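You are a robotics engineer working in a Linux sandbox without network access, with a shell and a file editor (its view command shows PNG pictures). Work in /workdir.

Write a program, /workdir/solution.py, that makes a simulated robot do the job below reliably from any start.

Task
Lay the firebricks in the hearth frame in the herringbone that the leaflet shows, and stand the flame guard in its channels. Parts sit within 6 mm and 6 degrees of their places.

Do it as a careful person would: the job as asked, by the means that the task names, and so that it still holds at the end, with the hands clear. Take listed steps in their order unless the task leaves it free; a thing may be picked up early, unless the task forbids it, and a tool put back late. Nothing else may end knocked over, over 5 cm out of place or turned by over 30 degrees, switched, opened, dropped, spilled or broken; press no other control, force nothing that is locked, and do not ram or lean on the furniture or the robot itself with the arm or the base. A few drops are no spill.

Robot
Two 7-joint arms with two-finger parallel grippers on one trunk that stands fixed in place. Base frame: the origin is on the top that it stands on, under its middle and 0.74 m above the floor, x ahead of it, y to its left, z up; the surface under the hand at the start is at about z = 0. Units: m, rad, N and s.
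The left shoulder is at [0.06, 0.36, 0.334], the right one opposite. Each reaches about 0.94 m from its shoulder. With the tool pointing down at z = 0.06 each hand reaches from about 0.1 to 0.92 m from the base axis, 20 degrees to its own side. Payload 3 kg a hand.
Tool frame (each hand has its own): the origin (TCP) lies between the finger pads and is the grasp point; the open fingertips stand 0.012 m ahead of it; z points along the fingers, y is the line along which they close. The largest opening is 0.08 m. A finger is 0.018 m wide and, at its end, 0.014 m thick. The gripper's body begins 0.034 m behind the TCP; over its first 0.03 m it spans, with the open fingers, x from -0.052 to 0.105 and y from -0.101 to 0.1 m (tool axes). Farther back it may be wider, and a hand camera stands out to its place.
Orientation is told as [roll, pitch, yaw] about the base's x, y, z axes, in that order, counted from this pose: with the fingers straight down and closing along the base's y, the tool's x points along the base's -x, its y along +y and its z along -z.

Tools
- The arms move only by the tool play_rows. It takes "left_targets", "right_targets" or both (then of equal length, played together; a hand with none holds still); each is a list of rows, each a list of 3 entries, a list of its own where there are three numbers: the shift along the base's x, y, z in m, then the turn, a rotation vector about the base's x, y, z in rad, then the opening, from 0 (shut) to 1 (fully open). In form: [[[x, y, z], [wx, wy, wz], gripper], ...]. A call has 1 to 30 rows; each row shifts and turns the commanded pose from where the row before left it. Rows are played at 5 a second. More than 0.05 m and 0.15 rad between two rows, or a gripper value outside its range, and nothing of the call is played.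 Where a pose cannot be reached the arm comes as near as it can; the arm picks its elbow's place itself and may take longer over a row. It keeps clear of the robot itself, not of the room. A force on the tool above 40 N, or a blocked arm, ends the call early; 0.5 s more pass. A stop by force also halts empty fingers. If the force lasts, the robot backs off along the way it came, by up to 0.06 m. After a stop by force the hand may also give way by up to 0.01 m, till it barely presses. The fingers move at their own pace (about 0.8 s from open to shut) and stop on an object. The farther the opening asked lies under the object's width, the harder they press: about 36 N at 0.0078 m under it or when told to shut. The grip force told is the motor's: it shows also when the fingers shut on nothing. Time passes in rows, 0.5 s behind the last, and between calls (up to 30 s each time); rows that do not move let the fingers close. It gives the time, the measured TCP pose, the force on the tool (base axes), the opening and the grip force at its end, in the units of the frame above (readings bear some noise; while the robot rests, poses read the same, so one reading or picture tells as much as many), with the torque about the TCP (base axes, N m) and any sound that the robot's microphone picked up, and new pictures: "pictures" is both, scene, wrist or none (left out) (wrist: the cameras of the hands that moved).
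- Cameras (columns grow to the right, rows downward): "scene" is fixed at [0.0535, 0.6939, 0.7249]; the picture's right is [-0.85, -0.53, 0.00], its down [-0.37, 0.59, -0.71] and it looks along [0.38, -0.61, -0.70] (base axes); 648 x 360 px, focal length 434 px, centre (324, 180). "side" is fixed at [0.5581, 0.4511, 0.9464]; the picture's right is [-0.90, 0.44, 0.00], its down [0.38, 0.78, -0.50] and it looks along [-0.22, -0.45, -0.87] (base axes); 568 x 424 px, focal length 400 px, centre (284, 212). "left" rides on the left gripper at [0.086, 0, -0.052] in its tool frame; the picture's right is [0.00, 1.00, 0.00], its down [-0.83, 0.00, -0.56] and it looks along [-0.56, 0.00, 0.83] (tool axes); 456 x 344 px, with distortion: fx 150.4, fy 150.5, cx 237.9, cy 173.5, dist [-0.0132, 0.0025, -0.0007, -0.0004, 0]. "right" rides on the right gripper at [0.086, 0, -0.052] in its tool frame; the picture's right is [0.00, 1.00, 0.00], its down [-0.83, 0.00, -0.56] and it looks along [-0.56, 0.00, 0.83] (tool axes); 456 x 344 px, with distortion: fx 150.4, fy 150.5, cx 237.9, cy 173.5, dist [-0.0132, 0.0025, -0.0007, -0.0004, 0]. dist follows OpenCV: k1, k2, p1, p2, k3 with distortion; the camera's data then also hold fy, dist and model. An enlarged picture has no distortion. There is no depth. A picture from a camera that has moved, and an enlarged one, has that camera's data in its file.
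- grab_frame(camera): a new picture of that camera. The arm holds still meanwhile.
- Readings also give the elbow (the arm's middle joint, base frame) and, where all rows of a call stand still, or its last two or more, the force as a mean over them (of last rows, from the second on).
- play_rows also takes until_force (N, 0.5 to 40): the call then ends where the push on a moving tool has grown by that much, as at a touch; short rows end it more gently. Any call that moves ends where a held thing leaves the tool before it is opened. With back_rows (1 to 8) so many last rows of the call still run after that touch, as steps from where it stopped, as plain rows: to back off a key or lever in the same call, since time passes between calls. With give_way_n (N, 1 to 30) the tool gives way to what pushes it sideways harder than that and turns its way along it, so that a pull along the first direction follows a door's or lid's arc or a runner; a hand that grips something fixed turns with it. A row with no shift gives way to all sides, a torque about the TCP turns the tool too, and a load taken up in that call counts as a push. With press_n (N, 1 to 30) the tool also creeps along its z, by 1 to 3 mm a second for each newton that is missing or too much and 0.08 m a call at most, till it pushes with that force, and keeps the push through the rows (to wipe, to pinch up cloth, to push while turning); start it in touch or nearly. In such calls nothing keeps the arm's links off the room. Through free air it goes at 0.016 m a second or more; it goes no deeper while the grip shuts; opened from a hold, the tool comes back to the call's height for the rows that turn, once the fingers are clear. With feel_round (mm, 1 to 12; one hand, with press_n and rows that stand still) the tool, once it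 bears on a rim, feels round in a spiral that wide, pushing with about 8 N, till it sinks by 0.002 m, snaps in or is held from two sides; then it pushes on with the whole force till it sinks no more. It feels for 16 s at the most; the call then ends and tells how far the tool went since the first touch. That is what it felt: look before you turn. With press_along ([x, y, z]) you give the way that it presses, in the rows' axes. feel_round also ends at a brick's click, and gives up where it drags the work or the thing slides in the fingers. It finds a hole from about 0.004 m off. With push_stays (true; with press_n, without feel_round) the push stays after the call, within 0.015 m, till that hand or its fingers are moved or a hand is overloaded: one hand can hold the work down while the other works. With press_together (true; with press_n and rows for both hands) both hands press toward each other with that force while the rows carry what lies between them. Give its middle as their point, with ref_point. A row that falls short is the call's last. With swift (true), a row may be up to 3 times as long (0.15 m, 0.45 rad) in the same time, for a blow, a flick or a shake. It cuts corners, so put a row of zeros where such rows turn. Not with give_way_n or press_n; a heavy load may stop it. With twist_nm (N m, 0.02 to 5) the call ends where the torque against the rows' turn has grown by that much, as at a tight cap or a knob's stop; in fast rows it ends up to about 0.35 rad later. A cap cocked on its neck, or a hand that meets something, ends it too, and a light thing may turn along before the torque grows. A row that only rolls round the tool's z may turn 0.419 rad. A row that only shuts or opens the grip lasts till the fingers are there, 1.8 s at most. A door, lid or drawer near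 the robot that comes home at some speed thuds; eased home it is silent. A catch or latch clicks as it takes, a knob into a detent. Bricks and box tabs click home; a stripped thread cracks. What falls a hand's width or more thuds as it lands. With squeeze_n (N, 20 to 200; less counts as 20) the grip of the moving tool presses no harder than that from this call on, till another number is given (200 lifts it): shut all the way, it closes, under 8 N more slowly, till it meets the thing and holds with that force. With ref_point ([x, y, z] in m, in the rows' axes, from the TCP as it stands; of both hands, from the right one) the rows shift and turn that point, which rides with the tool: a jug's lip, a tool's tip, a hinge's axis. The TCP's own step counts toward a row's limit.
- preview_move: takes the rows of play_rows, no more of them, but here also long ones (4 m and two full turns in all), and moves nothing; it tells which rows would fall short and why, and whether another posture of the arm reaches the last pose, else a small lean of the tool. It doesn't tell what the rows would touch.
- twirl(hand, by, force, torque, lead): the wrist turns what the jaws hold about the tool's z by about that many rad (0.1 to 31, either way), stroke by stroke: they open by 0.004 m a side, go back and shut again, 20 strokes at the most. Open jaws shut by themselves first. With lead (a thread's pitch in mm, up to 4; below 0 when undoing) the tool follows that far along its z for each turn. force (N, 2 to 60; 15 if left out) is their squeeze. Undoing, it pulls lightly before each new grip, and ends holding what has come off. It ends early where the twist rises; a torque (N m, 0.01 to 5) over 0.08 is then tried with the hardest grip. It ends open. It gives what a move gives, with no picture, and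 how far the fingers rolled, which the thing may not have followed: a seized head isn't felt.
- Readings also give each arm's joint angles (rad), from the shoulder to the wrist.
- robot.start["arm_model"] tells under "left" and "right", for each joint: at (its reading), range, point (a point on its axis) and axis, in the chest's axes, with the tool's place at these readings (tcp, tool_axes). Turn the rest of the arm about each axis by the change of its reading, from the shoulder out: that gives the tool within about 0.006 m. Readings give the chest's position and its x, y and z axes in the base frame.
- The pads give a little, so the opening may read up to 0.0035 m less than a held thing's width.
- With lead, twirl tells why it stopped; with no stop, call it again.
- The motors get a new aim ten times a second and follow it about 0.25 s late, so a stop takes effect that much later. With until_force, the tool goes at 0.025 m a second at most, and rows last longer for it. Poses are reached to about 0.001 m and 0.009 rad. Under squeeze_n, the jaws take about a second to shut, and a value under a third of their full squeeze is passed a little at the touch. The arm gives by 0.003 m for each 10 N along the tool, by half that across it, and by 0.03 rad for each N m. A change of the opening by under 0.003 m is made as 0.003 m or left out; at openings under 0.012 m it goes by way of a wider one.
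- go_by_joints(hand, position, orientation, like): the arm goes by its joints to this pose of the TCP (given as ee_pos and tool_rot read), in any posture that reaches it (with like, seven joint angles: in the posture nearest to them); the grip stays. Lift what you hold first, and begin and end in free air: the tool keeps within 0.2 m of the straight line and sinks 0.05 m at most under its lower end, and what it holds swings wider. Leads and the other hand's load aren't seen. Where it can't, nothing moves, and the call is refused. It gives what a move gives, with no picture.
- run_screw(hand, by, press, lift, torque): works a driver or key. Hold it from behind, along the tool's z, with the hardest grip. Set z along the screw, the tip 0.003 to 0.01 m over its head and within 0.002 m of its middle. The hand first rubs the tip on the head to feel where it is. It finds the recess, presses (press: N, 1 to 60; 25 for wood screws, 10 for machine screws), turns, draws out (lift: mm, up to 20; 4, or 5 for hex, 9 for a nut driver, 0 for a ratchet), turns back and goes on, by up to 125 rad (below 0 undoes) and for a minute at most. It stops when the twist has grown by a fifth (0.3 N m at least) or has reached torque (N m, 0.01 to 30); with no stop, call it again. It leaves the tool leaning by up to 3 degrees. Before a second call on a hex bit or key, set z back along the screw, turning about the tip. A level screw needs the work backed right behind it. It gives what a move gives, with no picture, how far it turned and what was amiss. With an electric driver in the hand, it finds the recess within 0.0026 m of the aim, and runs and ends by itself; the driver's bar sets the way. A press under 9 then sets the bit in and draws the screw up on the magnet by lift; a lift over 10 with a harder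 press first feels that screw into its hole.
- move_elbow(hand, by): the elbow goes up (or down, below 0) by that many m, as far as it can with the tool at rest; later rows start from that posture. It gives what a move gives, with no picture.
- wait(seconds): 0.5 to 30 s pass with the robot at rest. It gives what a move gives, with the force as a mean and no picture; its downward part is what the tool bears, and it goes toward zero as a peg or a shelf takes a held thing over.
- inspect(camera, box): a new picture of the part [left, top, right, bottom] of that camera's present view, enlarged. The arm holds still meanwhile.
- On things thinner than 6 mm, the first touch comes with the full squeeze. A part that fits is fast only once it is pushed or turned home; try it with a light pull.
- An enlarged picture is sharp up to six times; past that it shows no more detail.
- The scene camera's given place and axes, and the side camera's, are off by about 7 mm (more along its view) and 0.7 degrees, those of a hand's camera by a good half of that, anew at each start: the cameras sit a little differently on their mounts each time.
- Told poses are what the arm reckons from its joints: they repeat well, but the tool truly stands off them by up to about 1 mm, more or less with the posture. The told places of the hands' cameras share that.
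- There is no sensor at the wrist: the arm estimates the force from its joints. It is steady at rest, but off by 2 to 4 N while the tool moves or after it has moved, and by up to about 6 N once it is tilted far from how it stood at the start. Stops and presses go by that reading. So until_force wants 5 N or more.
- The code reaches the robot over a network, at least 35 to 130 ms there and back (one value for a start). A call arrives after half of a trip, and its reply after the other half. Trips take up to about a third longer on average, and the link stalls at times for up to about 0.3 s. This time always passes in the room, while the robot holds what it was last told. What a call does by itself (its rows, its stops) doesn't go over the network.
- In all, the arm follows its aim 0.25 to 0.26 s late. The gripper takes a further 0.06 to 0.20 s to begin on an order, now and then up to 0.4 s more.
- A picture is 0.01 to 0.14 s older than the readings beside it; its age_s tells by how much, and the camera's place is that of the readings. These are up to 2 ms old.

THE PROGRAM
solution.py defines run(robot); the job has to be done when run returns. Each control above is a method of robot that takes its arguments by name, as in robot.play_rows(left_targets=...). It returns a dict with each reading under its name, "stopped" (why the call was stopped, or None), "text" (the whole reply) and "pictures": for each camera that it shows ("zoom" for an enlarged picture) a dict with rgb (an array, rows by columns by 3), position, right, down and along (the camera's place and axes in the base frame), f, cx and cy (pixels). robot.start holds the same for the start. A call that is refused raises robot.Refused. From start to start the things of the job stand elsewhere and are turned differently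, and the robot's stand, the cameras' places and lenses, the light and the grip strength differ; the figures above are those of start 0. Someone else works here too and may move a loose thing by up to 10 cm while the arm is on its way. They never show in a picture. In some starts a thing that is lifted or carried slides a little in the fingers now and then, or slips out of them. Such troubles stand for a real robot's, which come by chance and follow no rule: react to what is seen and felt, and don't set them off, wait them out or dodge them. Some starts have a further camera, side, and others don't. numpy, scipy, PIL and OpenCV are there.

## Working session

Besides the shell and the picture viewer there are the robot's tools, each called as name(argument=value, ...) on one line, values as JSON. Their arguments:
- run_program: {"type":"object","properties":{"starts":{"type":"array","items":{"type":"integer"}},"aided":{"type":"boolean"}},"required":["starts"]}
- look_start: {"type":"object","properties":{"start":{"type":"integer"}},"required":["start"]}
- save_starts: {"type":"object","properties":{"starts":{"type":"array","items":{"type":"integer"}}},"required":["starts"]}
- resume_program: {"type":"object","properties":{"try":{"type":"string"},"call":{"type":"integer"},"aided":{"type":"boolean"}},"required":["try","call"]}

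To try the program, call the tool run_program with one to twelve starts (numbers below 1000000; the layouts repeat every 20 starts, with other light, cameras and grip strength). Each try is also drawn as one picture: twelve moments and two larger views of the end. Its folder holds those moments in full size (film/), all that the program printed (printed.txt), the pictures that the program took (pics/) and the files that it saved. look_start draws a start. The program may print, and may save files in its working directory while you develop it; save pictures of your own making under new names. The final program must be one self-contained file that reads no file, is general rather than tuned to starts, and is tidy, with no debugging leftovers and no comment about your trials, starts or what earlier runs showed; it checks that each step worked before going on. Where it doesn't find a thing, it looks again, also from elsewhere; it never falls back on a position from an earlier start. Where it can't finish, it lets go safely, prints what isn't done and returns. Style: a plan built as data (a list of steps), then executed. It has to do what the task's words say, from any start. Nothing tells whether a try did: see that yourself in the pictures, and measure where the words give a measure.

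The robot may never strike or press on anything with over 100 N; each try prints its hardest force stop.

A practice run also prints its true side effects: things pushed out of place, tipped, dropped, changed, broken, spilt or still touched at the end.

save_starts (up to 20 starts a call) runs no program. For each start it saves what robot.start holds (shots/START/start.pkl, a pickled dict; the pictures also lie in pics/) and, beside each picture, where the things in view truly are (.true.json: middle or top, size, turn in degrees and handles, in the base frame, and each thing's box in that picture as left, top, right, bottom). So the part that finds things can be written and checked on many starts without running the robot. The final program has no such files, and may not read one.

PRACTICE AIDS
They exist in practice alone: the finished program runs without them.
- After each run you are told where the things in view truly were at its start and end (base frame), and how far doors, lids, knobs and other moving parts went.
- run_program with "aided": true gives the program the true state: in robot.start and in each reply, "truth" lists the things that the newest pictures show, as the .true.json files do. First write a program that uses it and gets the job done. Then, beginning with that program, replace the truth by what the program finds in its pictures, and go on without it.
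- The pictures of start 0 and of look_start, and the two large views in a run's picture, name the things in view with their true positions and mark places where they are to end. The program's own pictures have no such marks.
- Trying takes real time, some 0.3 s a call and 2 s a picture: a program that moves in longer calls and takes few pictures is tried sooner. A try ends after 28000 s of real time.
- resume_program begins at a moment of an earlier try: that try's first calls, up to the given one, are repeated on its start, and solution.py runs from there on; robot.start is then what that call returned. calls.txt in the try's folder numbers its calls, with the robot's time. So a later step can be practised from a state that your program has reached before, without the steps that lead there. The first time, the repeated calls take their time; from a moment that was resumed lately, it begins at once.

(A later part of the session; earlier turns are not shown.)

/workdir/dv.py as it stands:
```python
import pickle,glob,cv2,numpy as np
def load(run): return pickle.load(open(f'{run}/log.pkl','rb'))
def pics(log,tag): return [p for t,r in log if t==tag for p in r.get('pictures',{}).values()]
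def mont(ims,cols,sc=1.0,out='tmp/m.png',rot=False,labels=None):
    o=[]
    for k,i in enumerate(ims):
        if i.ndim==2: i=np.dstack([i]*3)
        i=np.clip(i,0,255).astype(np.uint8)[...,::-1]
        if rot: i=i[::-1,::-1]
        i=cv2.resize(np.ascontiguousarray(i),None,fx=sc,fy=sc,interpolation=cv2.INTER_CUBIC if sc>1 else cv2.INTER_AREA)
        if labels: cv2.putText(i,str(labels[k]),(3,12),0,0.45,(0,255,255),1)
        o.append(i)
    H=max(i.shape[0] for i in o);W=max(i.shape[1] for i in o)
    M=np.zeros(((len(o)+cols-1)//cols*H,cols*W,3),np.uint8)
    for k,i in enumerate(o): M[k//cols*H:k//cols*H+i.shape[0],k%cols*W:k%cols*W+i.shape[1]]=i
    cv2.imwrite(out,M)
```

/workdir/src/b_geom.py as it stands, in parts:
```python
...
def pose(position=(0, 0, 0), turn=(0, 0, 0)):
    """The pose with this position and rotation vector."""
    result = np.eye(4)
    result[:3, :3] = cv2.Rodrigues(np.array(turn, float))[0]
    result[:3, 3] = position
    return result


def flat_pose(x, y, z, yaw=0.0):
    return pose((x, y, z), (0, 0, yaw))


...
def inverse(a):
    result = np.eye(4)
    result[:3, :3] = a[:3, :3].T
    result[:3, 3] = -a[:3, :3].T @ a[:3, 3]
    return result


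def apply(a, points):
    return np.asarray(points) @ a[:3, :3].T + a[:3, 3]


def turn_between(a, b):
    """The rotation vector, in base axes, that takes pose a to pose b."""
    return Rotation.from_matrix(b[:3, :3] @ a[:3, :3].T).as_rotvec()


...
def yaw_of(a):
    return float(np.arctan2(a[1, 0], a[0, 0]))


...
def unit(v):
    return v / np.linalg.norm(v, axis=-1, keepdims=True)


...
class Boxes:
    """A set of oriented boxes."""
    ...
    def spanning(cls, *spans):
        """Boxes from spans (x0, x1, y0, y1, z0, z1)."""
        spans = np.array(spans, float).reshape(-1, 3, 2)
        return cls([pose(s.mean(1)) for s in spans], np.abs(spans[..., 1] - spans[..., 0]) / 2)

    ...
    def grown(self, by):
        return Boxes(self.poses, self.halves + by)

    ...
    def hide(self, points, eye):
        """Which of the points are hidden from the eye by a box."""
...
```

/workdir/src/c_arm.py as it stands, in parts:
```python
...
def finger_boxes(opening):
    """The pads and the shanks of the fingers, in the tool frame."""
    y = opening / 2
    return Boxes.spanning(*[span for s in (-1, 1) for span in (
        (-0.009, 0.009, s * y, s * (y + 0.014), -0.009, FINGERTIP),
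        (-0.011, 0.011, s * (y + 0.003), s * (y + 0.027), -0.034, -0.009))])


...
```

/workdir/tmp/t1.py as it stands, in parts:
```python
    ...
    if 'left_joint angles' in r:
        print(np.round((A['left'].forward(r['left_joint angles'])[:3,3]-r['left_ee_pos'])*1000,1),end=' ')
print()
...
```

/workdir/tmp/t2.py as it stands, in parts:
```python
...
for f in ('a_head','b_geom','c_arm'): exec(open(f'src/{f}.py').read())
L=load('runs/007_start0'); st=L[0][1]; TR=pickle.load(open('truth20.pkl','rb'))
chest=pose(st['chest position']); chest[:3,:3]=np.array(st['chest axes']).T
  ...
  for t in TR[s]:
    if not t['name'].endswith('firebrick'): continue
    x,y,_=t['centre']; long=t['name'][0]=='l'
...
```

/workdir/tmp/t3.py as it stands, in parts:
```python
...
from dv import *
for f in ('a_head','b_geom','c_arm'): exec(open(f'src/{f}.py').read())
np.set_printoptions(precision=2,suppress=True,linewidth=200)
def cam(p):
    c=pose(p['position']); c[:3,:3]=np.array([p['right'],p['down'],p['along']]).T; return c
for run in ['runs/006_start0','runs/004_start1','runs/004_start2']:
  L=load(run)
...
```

```bash
cd /workdir; cat > src/e_view.py <<'EOF'
# ---------------------------------------------------------------------------------- pictures and edge fits

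RED_LEVEL = 0.17
PALM = Boxes.spanning((-0.028, 0.028, -0.11, 0.11, -0.12, -0.032))
EDGES = [(k, (k + 1) % 3, (k + 2) % 3, s, t) for k in range(3) for s in (-1, 1) for t in (-1, 1)]


def camera_pose(picture):
    told = pose(picture["position"])
    told[:3, :3] = Rotation.from_matrix(np.array([picture["right"], picture["down"], picture["along"]]).T).as_matrix()
    return told


class View:
    """An undistorted picture of a hand camera. `mount` is that camera's correction, shared by its views."""

    def __init__(self, picture, mount, tool, opening):
        self.told, self.mount, self.tool = camera_pose(picture), mount, tool
        self.drift = np.eye(4)
        self.focal, self.centre = picture["f"], np.array([picture["cx"], picture["cy"]]) - 0.5
        self.rgb = cv2.GaussianBlur(np.asarray(picture["rgb"], np.float32), (0, 0), 0.7)
        log = np.log(cv2.GaussianBlur(self.rgb, (0, 0), 0.7) + 12)
        self.redness = log[..., 0] - 1.55 * log[..., 1] + 0.55 * log[..., 2]
        self.grey = self.rgb.mean(2)
        self.size = np.array(self.grey.shape[::-1])
        self.hand = (finger_boxes(opening).grown(0.0015) + PALM).at(tool)

    @property
    def camera(self):
        return self.told @ self.drift @ self.mount.pose

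    def project(self, points):
        """Pixels of points, and their depths."""
        local = apply(inverse(self.camera), points)
        return self.focal * local[..., :2] / np.maximum(local[..., 2:], 1e-3) + self.centre, local[..., 2]

    def rays(self, pixels):
        pixels = np.asarray(pixels, float)
        return np.concatenate([(pixels - self.centre) / self.focal, np.ones_like(pixels[..., :1])], -1) @ self.camera[:3, :3].T

    def shows(self, points, border=2.0, hiders=None):
        """Which points lie in the picture and are not behind the hand or the hiders."""
        pixels, depth = self.project(points)
        inside = (depth > 0.02) & ((pixels >= border) & (pixels <= self.size - 1 - border)).all(-1)
        inside[inside] = ~(self.hand + (hiders or Boxes())).hide(points[inside], self.camera[:3, 3])
        return inside

    @staticmethod
    def read(image, pixels):
        """The image's values at pixels (..., 2)."""
        flat = np.asarray(pixels, np.float32).reshape(-1, 2)
        padded = np.resize(flat, (len(flat) // 1000 + 1, 1000, 2))
        values = cv2.remap(image, padded, None, cv2.INTER_LINEAR, borderMode=cv2.BORDER_REPLICATE)
        return values.reshape(-1, *image.shape[2:])[:len(flat)].reshape(pixels.shape[:-1] + image.shape[2:])


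@dataclass(eq=False)
class Mount:
    """How a hand camera truly sits, relative to where it is said to sit."""
    pose: np.ndarray = field(default_factory=lambda: np.eye(4))


@dataclass(eq=False)
class Body:
    """A rigid thing made of boxes; `red` for bricks, else it is of dark iron."""
    shape: Boxes
    pose: np.ndarray
    red: bool = True
    match: float = 0.0
    seen: int = 0

    @property
    def boxes(self):
        return self.shape.at(self.pose)

    @property
    def half(self):
        return self.shape.halves[0]

    @property
    def position(self):
        return self.pose[:3, 3]


def edge_samples(view, body, others):
    """Points on the body's edges that the view shows: points, normals in the picture, and which are outline."""
    eye, points, along, outward, outline = view.camera[:3, 3], [], [], [], []
    boxes = body.boxes
    for a, half in zip(boxes.poses, boxes.halves):
        for k, i, j, s, t in EDGES:
            middle = a[:3, 3] + s * half[i] * a[:3, i] + t * half[j] * a[:3, j]
            faces = sorted((s * a[:3, i], t * a[:3, j]), key=lambda normal: (normal @ (eye - middle) <= 0, -normal[2]))
            facing = [normal @ unit(eye - middle) for normal in faces]
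            if facing[0] <= 0 or (facing[1] > 0 and (not body.red or min(facing) < 0.1)):
                continue
            count = int(min(40, 2 * half[k] * view.focal / np.linalg.norm(eye - middle) / 5))
            if count >= 2:
                points.append(middle + np.linspace(-1, 1, count + 2)[1:-1, None] * half[k] * a[:3, k])
                along += [a[:3, k]] * count
                outward += [faces[1]] * count
                outline += [facing[1] <= 0] * count
    if not points:
        return np.zeros((0, 3)), np.zeros((0, 2)), np.zeros(0, bool)
    points, outline = np.concatenate(points), np.array(outline)
    pixels, depth = view.project(points)
    normals = unit(view.project(points + 1e-4 * np.array(along))[0] - pixels + 1e-12)[:, ::-1] * (1, -1)
    normals *= np.sign(((view.project(points + 1e-4 * np.array(outward))[0] - pixels) * normals).sum(1))[:, None]
    keep = view.shows(points + 0.0003 * unit(eye - points), 4, others + boxes.grown(-0.0002))
    beside = eye + view.rays(pixels + 2.5 * normals) * depth[:, None]
    keep &= ~view.hand.hide(beside, eye)
    if not body.red:
        keep &= ~(boxes + others).hide(eye + 1.6 * (beside - eye), eye)
    return points[keep], normals[keep], outline[keep]


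def find_edges(view, pixels, normals, outline, red, reach):
    """For each pixel, the offset along its normal of the most fitting edge, and that edge's strength (0 to 1)."""
    step, flank = 0.5, 6
    offsets = np.arange(-np.ceil(reach) - 3.5, np.ceil(reach) + 3.51, step)
    lines = pixels[:, None] + offsets[:, None] * normals[:, None]
    strips = lines + np.array([-1.5, 0, 1.5])[:, None, None, None] * (normals[:, ::-1] * (1, -1))[:, None]
    rgb, redness = view.read(view.rgb, strips).mean(0), view.read(view.redness, strips).mean(0)
    slope = np.gradient(rgb, step, axis=1)
    steep = np.linalg.norm(slope, axis=2)
    inner, outer = (np.clip((np.roll(redness, n, 1) - RED_LEVEL) / 0.12 + 0.5, 0, 1) for n in (flank, -flank))
    contrast = steep / (np.maximum(np.roll(rgb, flank, 1), np.roll(rgb, -flank, 1)).mean(2) + 20)
    darker = slope.sum(2) < 0
    if red:
        against_other = inner * (1 - outer) * np.minimum(contrast / 0.04, 1) * (0.8 + np.minimum(contrast, 0.4) / 2)
        against_red = inner * np.minimum(contrast / 0.15, 1) * np.where(darker, 1.0, 0.7)
        score = np.where(outline[:, None], np.maximum(against_other, 0.55 * against_red), 0.8 * against_red * outer)
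    else:
        score = ~darker * (1 - inner) * np.minimum(contrast / 0.3, 1)
    peak = (steep >= np.roll(steep, 1, 1)) & (steep > np.roll(steep, -1, 1)) & (np.abs(offsets) <= reach)
    best = (peak * score * np.exp(-0.7 * (offsets / reach) ** 2)).argmax(1).clip(1, len(offsets) - 2)
    rows = np.arange(len(pixels))
    before, at, after = (steep[rows, best + n] for n in (-1, 0, 1))
    fine = 0.5 * (before - after) / np.minimum(before - 2 * at + after, -1e-6)
    return offsets[best] + step * fine.clip(-1, 1), (peak * score)[rows, best]


def spread(across, height, lean, yaw):
    """Standard deviations of a pose: shifts along x, y, z and turns about them."""
    return np.array([across, across, height, lean, lean, yaw])


FIXED = spread(1e-5, 1e-5, 1e-4, 1e-4)
ARM_ERROR = spread(0.0004, 0.0004, 0.001, 0.001)
MOUNT_ERROR = spread(0.004, 0.004, 0.01, 0.01)


def fit_edges(views, spreads, hiders=None, search=0.004, drift=FIXED, mounts=()):
    """Moves bodies so that their edges lie on those in the views, looking `search` metres to either side.

    `spreads` gives each body's uncertainty before the fit, `drift` that of each view's pose;
    `mounts` are fitted along. Sets each body's `match`, the share of its edges that were found.
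    """
    bodies = list(spreads)
    parts = bodies + list(views) + list(mounts)
    prior = 1 / np.concatenate([*spreads.values(), *[drift] * len(views), *[MOUNT_ERROR] * len(mounts)]) ** 2
    moved = np.zeros(len(prior))
    for share in (1.0, 0.7, 0.45, 0.25, 0.12, 0.0):
        rows, misses, weights, owners, scales = [], [], [], [], []
        for view, body in itertools.product(views, bodies):
            others = sum((b.boxes for b in bodies if b is not body), hiders or Boxes())
            points, normals, outline = edge_samples(view, body, others)
            if not len(points):
                continue
            pixels, depth = view.project(points)
            reach = float(np.clip(share * search * view.focal / np.median(depth), 2.5, 40))
            miss, strength = find_edges(view, pixels, normals, outline, body.red, reach)
            camera = view.camera
            pull = np.c_[normals * view.focal, -((pixels - view.centre) * normals).sum(1)] / depth[:, None]
            row = np.zeros((len(points), len(parts), 6))
            in_base = pull @ camera[:3, :3].T
            row[:, parts.index(body)] = np.c_[in_base, np.cross(points - body.position, in_base)]
            for part in (view, view.mount):
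                if part in parts:
                    row[:, parts.index(part)] = -np.c_[pull, np.cross(apply(inverse(camera), points), pull)]
            rows.append(row.reshape(len(points), -1))
            misses.append(miss)
            weights.append(strength)
            owners.append(np.full(len(points), parts.index(body)))
            scales.append(np.full(len(points), 0.3 * reach))
        if not rows:
            for body in bodies:
                body.match, body.seen = 0.0, 0
            return
        rows, misses, weights, owners, scales = map(np.concatenate, (rows, misses, weights, owners, scales))
        change = np.zeros(len(prior))
        for loosen in (3.0, 2.0, 1.4, 1.0, 1.0):
            trust = weights / (1 + ((misses - rows @ change) / (loosen * scales)) ** 2) ** 1.5 / 1.2 ** 2
            change = np.linalg.solve(rows.T @ (trust[:, None] * rows) + np.diag(prior), rows.T @ (trust * misses) - prior * moved)
        moved += change
        for part, (shift, turn) in zip(parts, change.reshape(-1, 2, 3)):
            if isinstance(part, Body):
                part.pose = pose(part.position + shift, turn) @ pose(-part.position) @ part.pose
            elif isinstance(part, View):
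                part.drift = part.drift @ pose(shift, turn)
            else:
                part.pose = part.pose @ pose(shift, turn)
    found = (np.abs(misses - rows @ change) < 1.6) & (weights > 0.2)
    for index, body in enumerate(bodies):
        body.seen = int((owners == index).sum())
        body.match = float(found[owners == index].mean()) if body.seen else 0.0


EOF
cat >> dv.py <<'EOF'
def draw(view,bodies,others=None,sc=2,gamma=0.7,allv=False,g=None):
    im=cv2.resize((255*(view.rgb/255)**gamma).astype(np.uint8),None,fx=sc,fy=sc,interpolation=cv2.INTER_CUBIC)
    for b in bodies:
        oth=sum((o.boxes for o in bodies if o is not b),others or g['Boxes']())
        if allv:
            P=[]
            for a,h in zip(b.boxes.poses,b.boxes.halves):
                for k,i,j,s,t in g['EDGES']:
                    P.append(a[:3,3]+s*h[i]*a[:3,i]+t*h[j]*a[:3,j]+np.linspace(-1,1,max(3,int(h[k]*2/0.0015)))[:,None]*h[k]*a[:3,k])
            P=np.concatenate(P); P=P[view.shows(P,0,oth+b.boxes.grown(-0.0001))]; o=np.ones(len(P),bool)
        else: P,n,o=g['edge_samples'](view,b,oth)
        for u,oo in zip(view.project(P)[0],o):
            cv2.circle(im,tuple(np.round(((u+0.5)*sc-0.5)*8).astype(int).tolist()),6,(0,255,0) if oo else (0,200,255),-1,cv2.LINE_AA,3)
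    return im
EOF
cat > tmp/t4.py <<'EOF'
import sys; sys.path.insert(0,'.')
from dv import *
for f in ('a_head','b_geom','c_arm','e_view'): exec(open(f'src/{f}.py').read())
np.set_printoptions(precision=2,suppress=True,linewidth=200)
import time
L=load('runs/006_start0'); TR=pickle.load(open('truth20.pkl','rb'))[0]
mount=Mount(); V=[]; W=[]
def undist(p):
    K=np.array([[p['f'],0,p['cx']-.5],[0,p['fy'],p['cy']-.5],[0,0,1]]); K2=K.copy(); K2[1,1]=p['f']
    return dict(p,rgb=cv2.undistort(p['rgb'],K,p['dist'],None,K2))
for t,r in L:
    if t in('fv','gv'):
        T=pose(r['left_ee_pos']); T[:3,:3]=Rotation.from_euler('xyz',r['left_tool_rot']).as_matrix(); T=T@FINGERS_DOWN
        W.append(View(undist(r['pictures']['left']),mount,T,0.08))
    if t in('fz','gz'): V.append(View(r['pictures']['zoom'],mount,T,0.08))
fr=Body(Boxes.spanning((-.1265,.1265,-.1015,.1225,0,.004),(-.1295,.1295,-.1045,.1045,.0145,.0155),(-.1275,.1275,-.1025,.1025,.004,.012)),flat_pose(0.294,-0.054,0,np.radians(-101))@pose((0,-0.009,0)),red=False)
B=[Body(Boxes([np.eye(4)],[np.array(t['size'])/2]),flat_pose(*t['centre'],np.radians(t['yaw']))) for t in TR if t['name'].endswith('firebrick') and t['tilt']==0]
sp={b:spread(0.002,0.0005,0.002,0.02) for b in B}; sp[fr]=spread(0.003,0.0005,0.002,0.02)
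for s in (0.008,0.003):
    t=time.time(); fit_edges(W,sp,search=s,drift=ARM_ERROR,mounts=[mount]); print(time.time()-t)
    print(mount.pose[:3,3]*1000,np.degrees(turn_between(np.eye(4),mount.pose)))
for b in B+[fr]: print(b.position*1000,np.degrees(yaw_of(b.pose)).round(1),round(b.match,2),b.seen)
for w in W: print(w.drift[:3,3]*1000,turn_between(np.eye(4),w.drift)*1000)
pickle.dump((mount.pose,fr.pose,[w.drift for w in W]),open('tmp/cal.pkl','wb'))
mont([draw(w,B+[fr],g=globals()) for w in W[:4]],2,rot=True)
EOF
python3 tmp/t4.py
```

```text
0.7799055576324463
[ 0.78 -1.03  4.35] [0.14 0.26 0.04]
0.7806282043457031
[ 0.73 -1.58  4.  ] [0.02 0.3  0.06]
[ 441.64 -398.74   18.95] 71.9 0.92 125
[ 328.3  -292.13   19.35] -93.4 0.89 254
[ 447.48 -284.21   19.54] -29.5 0.91 190
[ 222.84 -443.59   19.07] 28.1 0.98 63
[ 220.92 -289.56   18.63] -18.1 0.98 134
[319.5  371.14  19.01] 81.9 0.25 4
[500.2  268.29  19.06] -173.2 0.91 81
[230.83 222.2   19.21] -93.7 0.94 126
[369.4  255.09  19.16] -134.9 0.95 63
[437. 373.  19.] -152.0 0.0 4
[234.93 320.02  19.  ] -91.1 0.94 18
[286.07 -50.4   -1.19] -101.1 0.92 721
[0.01 0.01 0.57] [-0.04  0.87 -1.4 ]
[-1.07 -0.37 -0.07] [ 0.08 -0.76 -0.6 ]
[ 0.69 -0.61 -0.34] [ 0.85  0.3  -0.14]
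[-0.69 -0.7  -0.04] [ 0.84 -0.71  0.05]
[-0.46  0.3   0.17] [-0.42 -1.97  0.28]
[ 0.56 -0.18  0.36] [0.12 1.55 1.09]
[ 1.33 -0.2  -0.21] [0.62 2.18 0.59]
[-0.24  0.76 -0.28] [-0.8  -0.78  1.2 ]
[-0.13  0.98 -0.11] [-1.24 -0.61 -1.07]
```

View /workdir/tmp/m.png

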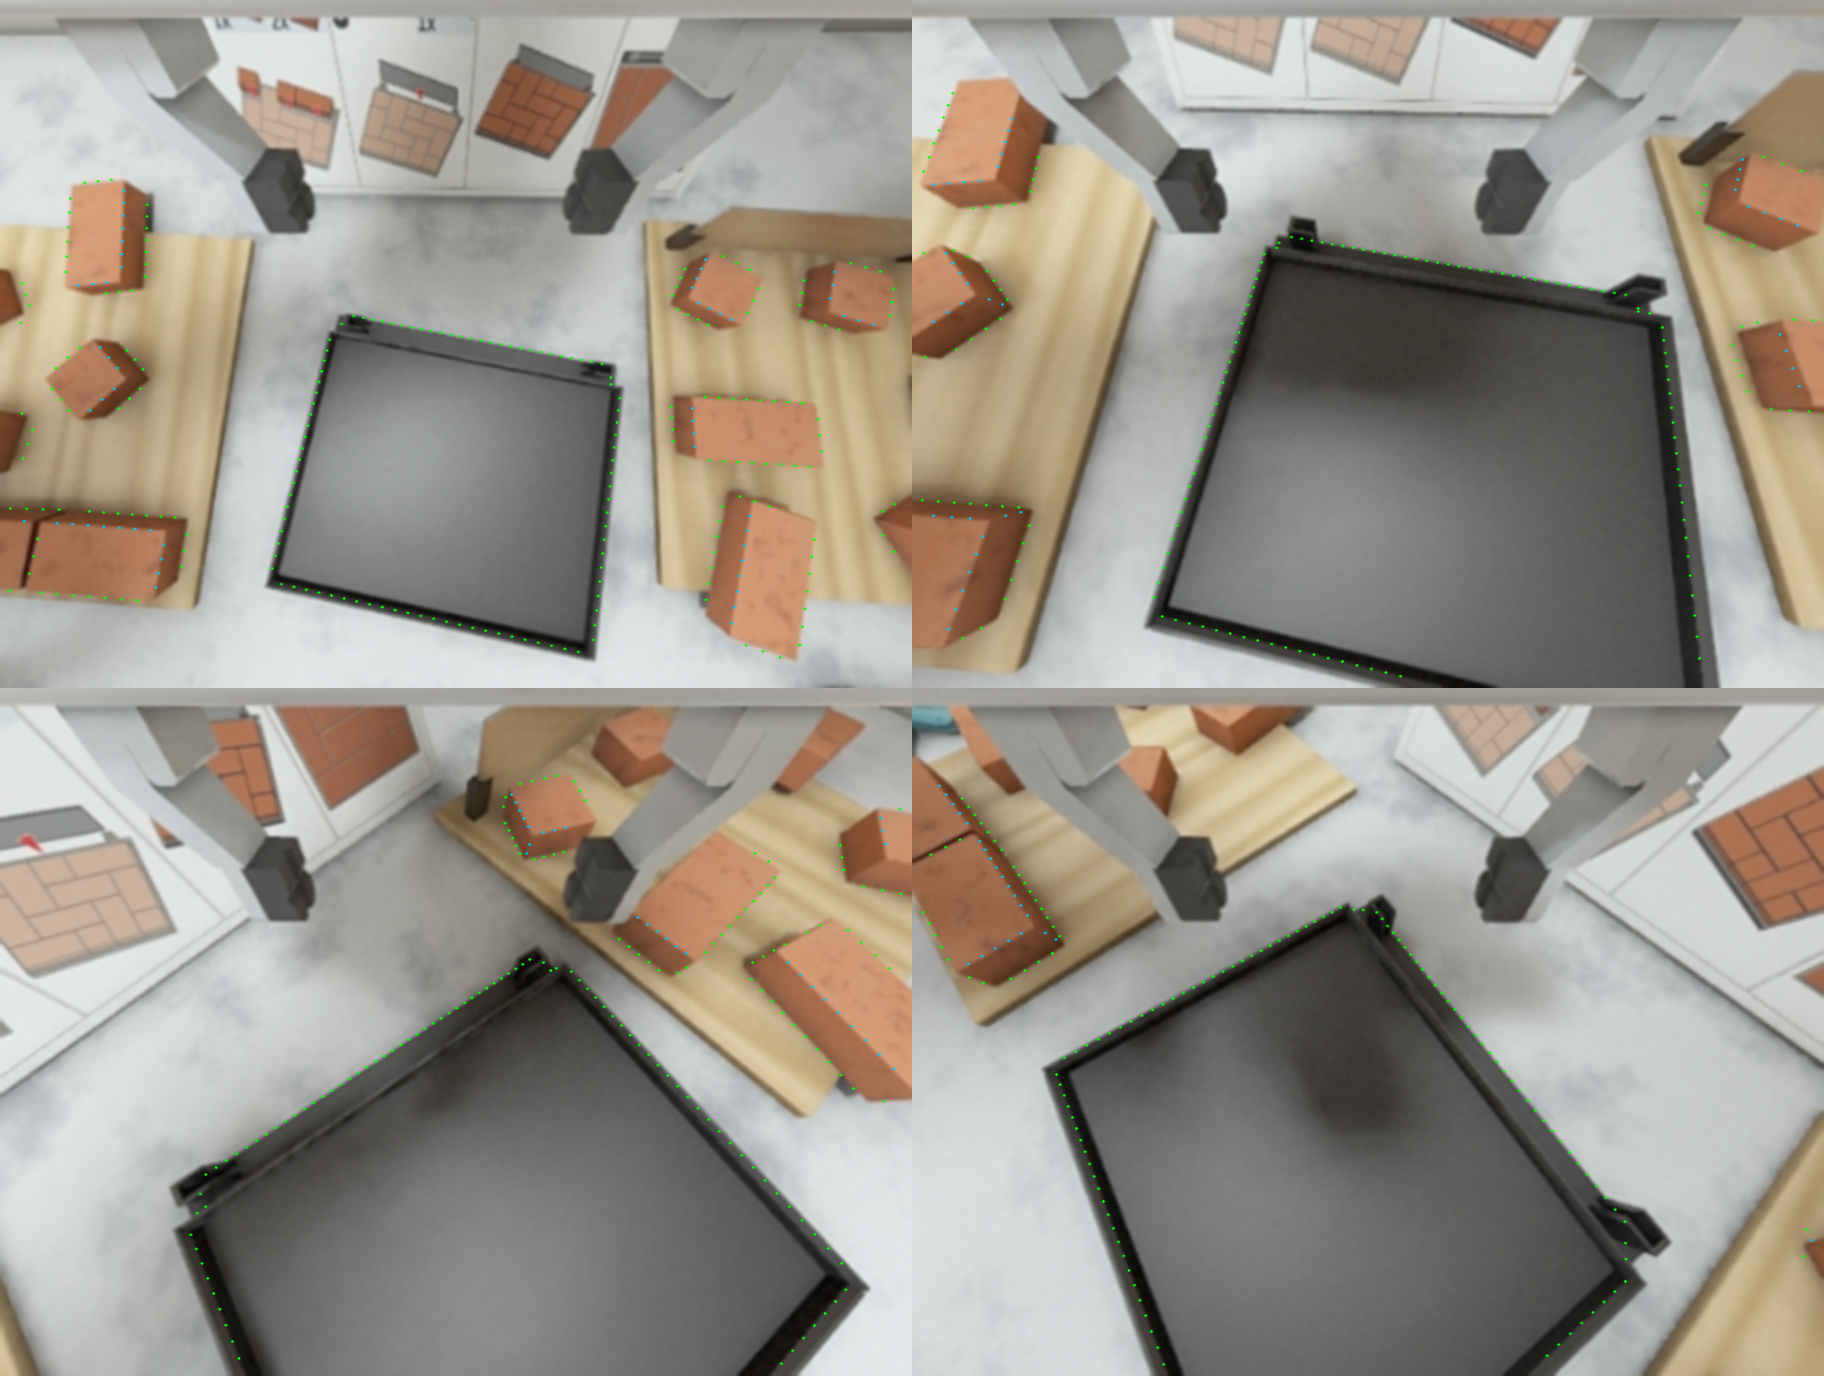

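```bash
cd /workdir; ls; ls src tmp runs; cat src/a_head.py src/b_geom.py
```

```text
dv.py
lib0.py
mont.py
pics
runs
shots
solution.py
src
start0
tmp
truth20.pkl
runs:
002_start1
003_start0
004_start1
004_start10
004_start2
004_start3
004_start4
004_start5
004_start6
004_start7
004_start8
004_start9
005_start0
006_start0
007_start0

src:
a_head.py
b_geom.py
c_arm.py
e_view.py

tmp:
cal.pkl
m.png
m2.png
t1.py
t2.py
t3.py
t4.py
"""Lays the firebricks in the hearth frame as the leaflet shows and stands the flame guard in its channels.

The job is a list of steps (see make_plan), which run() works through. All things are found with
the two hand cameras: a coarse search in a plan view, then a fit of their edges. Lengths are in
metres, angles in radians, and a pose is a 4 x 4 matrix in the base frame.
"""
import itertools
from dataclasses import dataclass, field

import cv2
import numpy as np
from scipy.spatial.transform import Rotation

HANDS = ("left", "right")
UP = np.array([0.0, 0.0, 1.0])


class Trouble(Exception):
    """A step did not work out."""


# ---------------------------------------------------------------------------------- geometry

def pose(position=(0, 0, 0), turn=(0, 0, 0)):
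    """The pose with this position and rotation vector."""
    result = np.eye(4)
    result[:3, :3] = cv2.Rodrigues(np.array(turn, float))[0]
    result[:3, 3] = position
    return result


def flat_pose(x, y, z, yaw=0.0):
    return pose((x, y, z), (0, 0, yaw))


def shifted(a, by):
    return pose(by) @ a


def inverse(a):
    result = np.eye(4)
    result[:3, :3] = a[:3, :3].T
    result[:3, 3] = -a[:3, :3].T @ a[:3, 3]
    return result


def apply(a, points):
    return np.asarray(points) @ a[:3, :3].T + a[:3, 3]


def turn_between(a, b):
    """The rotation vector, in base axes, that takes pose a to pose b."""
    return Rotation.from_matrix(b[:3, :3] @ a[:3, :3].T).as_rotvec()


def distance(a, b):
    return float(np.linalg.norm(a[:3, 3] - b[:3, 3]))


def yaw_of(a):
    return float(np.arctan2(a[1, 0], a[0, 0]))


def tilt_of(a):
    return float(np.arccos(min(1.0, abs(a[2, 2]))))


def levelled(a):
    return flat_pose(*a[:3, 3], yaw_of(a))


def wrap(angle, period=2 * np.pi):
    return (angle + period / 2) % period - period / 2


def unit(v):
    return v / np.linalg.norm(v, axis=-1, keepdims=True)


FINGERS_DOWN = pose(turn=(0, np.pi, 0))
CORNERS = np.array(list(itertools.product((-1.0, 1.0), repeat=3)))


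def tool_pose(x, y, z, yaw=0.0, pitch=0.0):
    """A tool pose; a positive pitch turns the hand camera toward straight down."""
    return flat_pose(x, y, z, yaw) @ pose(turn=(0, pitch, 0)) @ FINGERS_DOWN


class Boxes:
    """A set of oriented boxes."""

    def __init__(self, poses=(), halves=()):
        self.poses = np.array(poses, float).reshape(-1, 4, 4)
        self.halves = np.array(halves, float).reshape(-1, 3)

    @classmethod
    def spanning(cls, *spans):
        """Boxes from spans (x0, x1, y0, y1, z0, z1)."""
        spans = np.array(spans, float).reshape(-1, 3, 2)
        return cls([pose(s.mean(1)) for s in spans], np.abs(spans[..., 1] - spans[..., 0]) / 2)

    def __len__(self):
        return len(self.poses)

    def __add__(self, other):
        return Boxes(np.concatenate([self.poses, other.poses]), np.concatenate([self.halves, other.halves]))

    def at(self, a):
        return Boxes(a @ self.poses, self.halves)

    def grown(self, by):
        return Boxes(self.poses, self.halves + by)

    def corners(self):
        return np.concatenate([apply(a, CORNERS * half) for a, half in zip(self.poses, self.halves)])

    def local(self, points):
        """Points (..., 3) in the axes of each box: (..., box, 3)."""
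        return np.einsum("...bi,bij->...bj", points[..., None, :] - self.poses[:, :3, 3], self.poses[:, :3, :3])

    def distance_to(self, points):
        """The signed distance from each point to the nearest box."""
        if not len(self):
            return np.ones(points.shape[:-1])
        over = np.abs(self.local(points)) - self.halves
        return (np.linalg.norm(np.maximum(over, 0), axis=-1) + np.minimum(over.max(-1), 0)).min(-1)

    def gap_to(self, other):
        """The smallest gap between the two sets along a separating axis; negative where they overlap."""
        if not len(self) or not len(other):
            return 1.0
        a, b = np.broadcast_arrays(self.poses[:, None, :3, :3].swapaxes(2, 3), other.poses[None, :, :3, :3].swapaxes(2, 3))
        crossed = np.cross(a[:, :, :, None], b[:, :, None]).reshape(len(self), len(other), 9, 3)
        axes = np.concatenate([a, b, crossed], 2)
        length = np.linalg.norm(axes, axis=-1)
        between = other.poses[None, :, :3, 3] - self.poses[:, None, :3, 3]
        gap = (np.abs(axes @ between[..., None]) - np.abs(axes @ a.swapaxes(2, 3)) @ self.halves[:, None, :, None]
               - np.abs(axes @ b.swapaxes(2, 3)) @ other.halves[None, :, :, None])[..., 0]
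        return float(np.where(length > 1e-3, gap / np.maximum(length, 1e-3), -1.0).max(-1).min())

    def hide(self, points, eye):
        """Which of the points are hidden from the eye by a box."""
        if not len(self):
            return np.zeros(len(points), bool)
        start = self.local(points)
        way = self.local(eye) - start
        way[np.abs(way) < 1e-9] = 1e-9
        low, high = (-self.halves - start) / way, (self.halves - start) / way
        enter, leave = np.minimum(low, high).max(-1), np.maximum(low, high).min(-1)
        return ((enter < leave) & (leave > 0) & (enter < 1)).any(-1)
```

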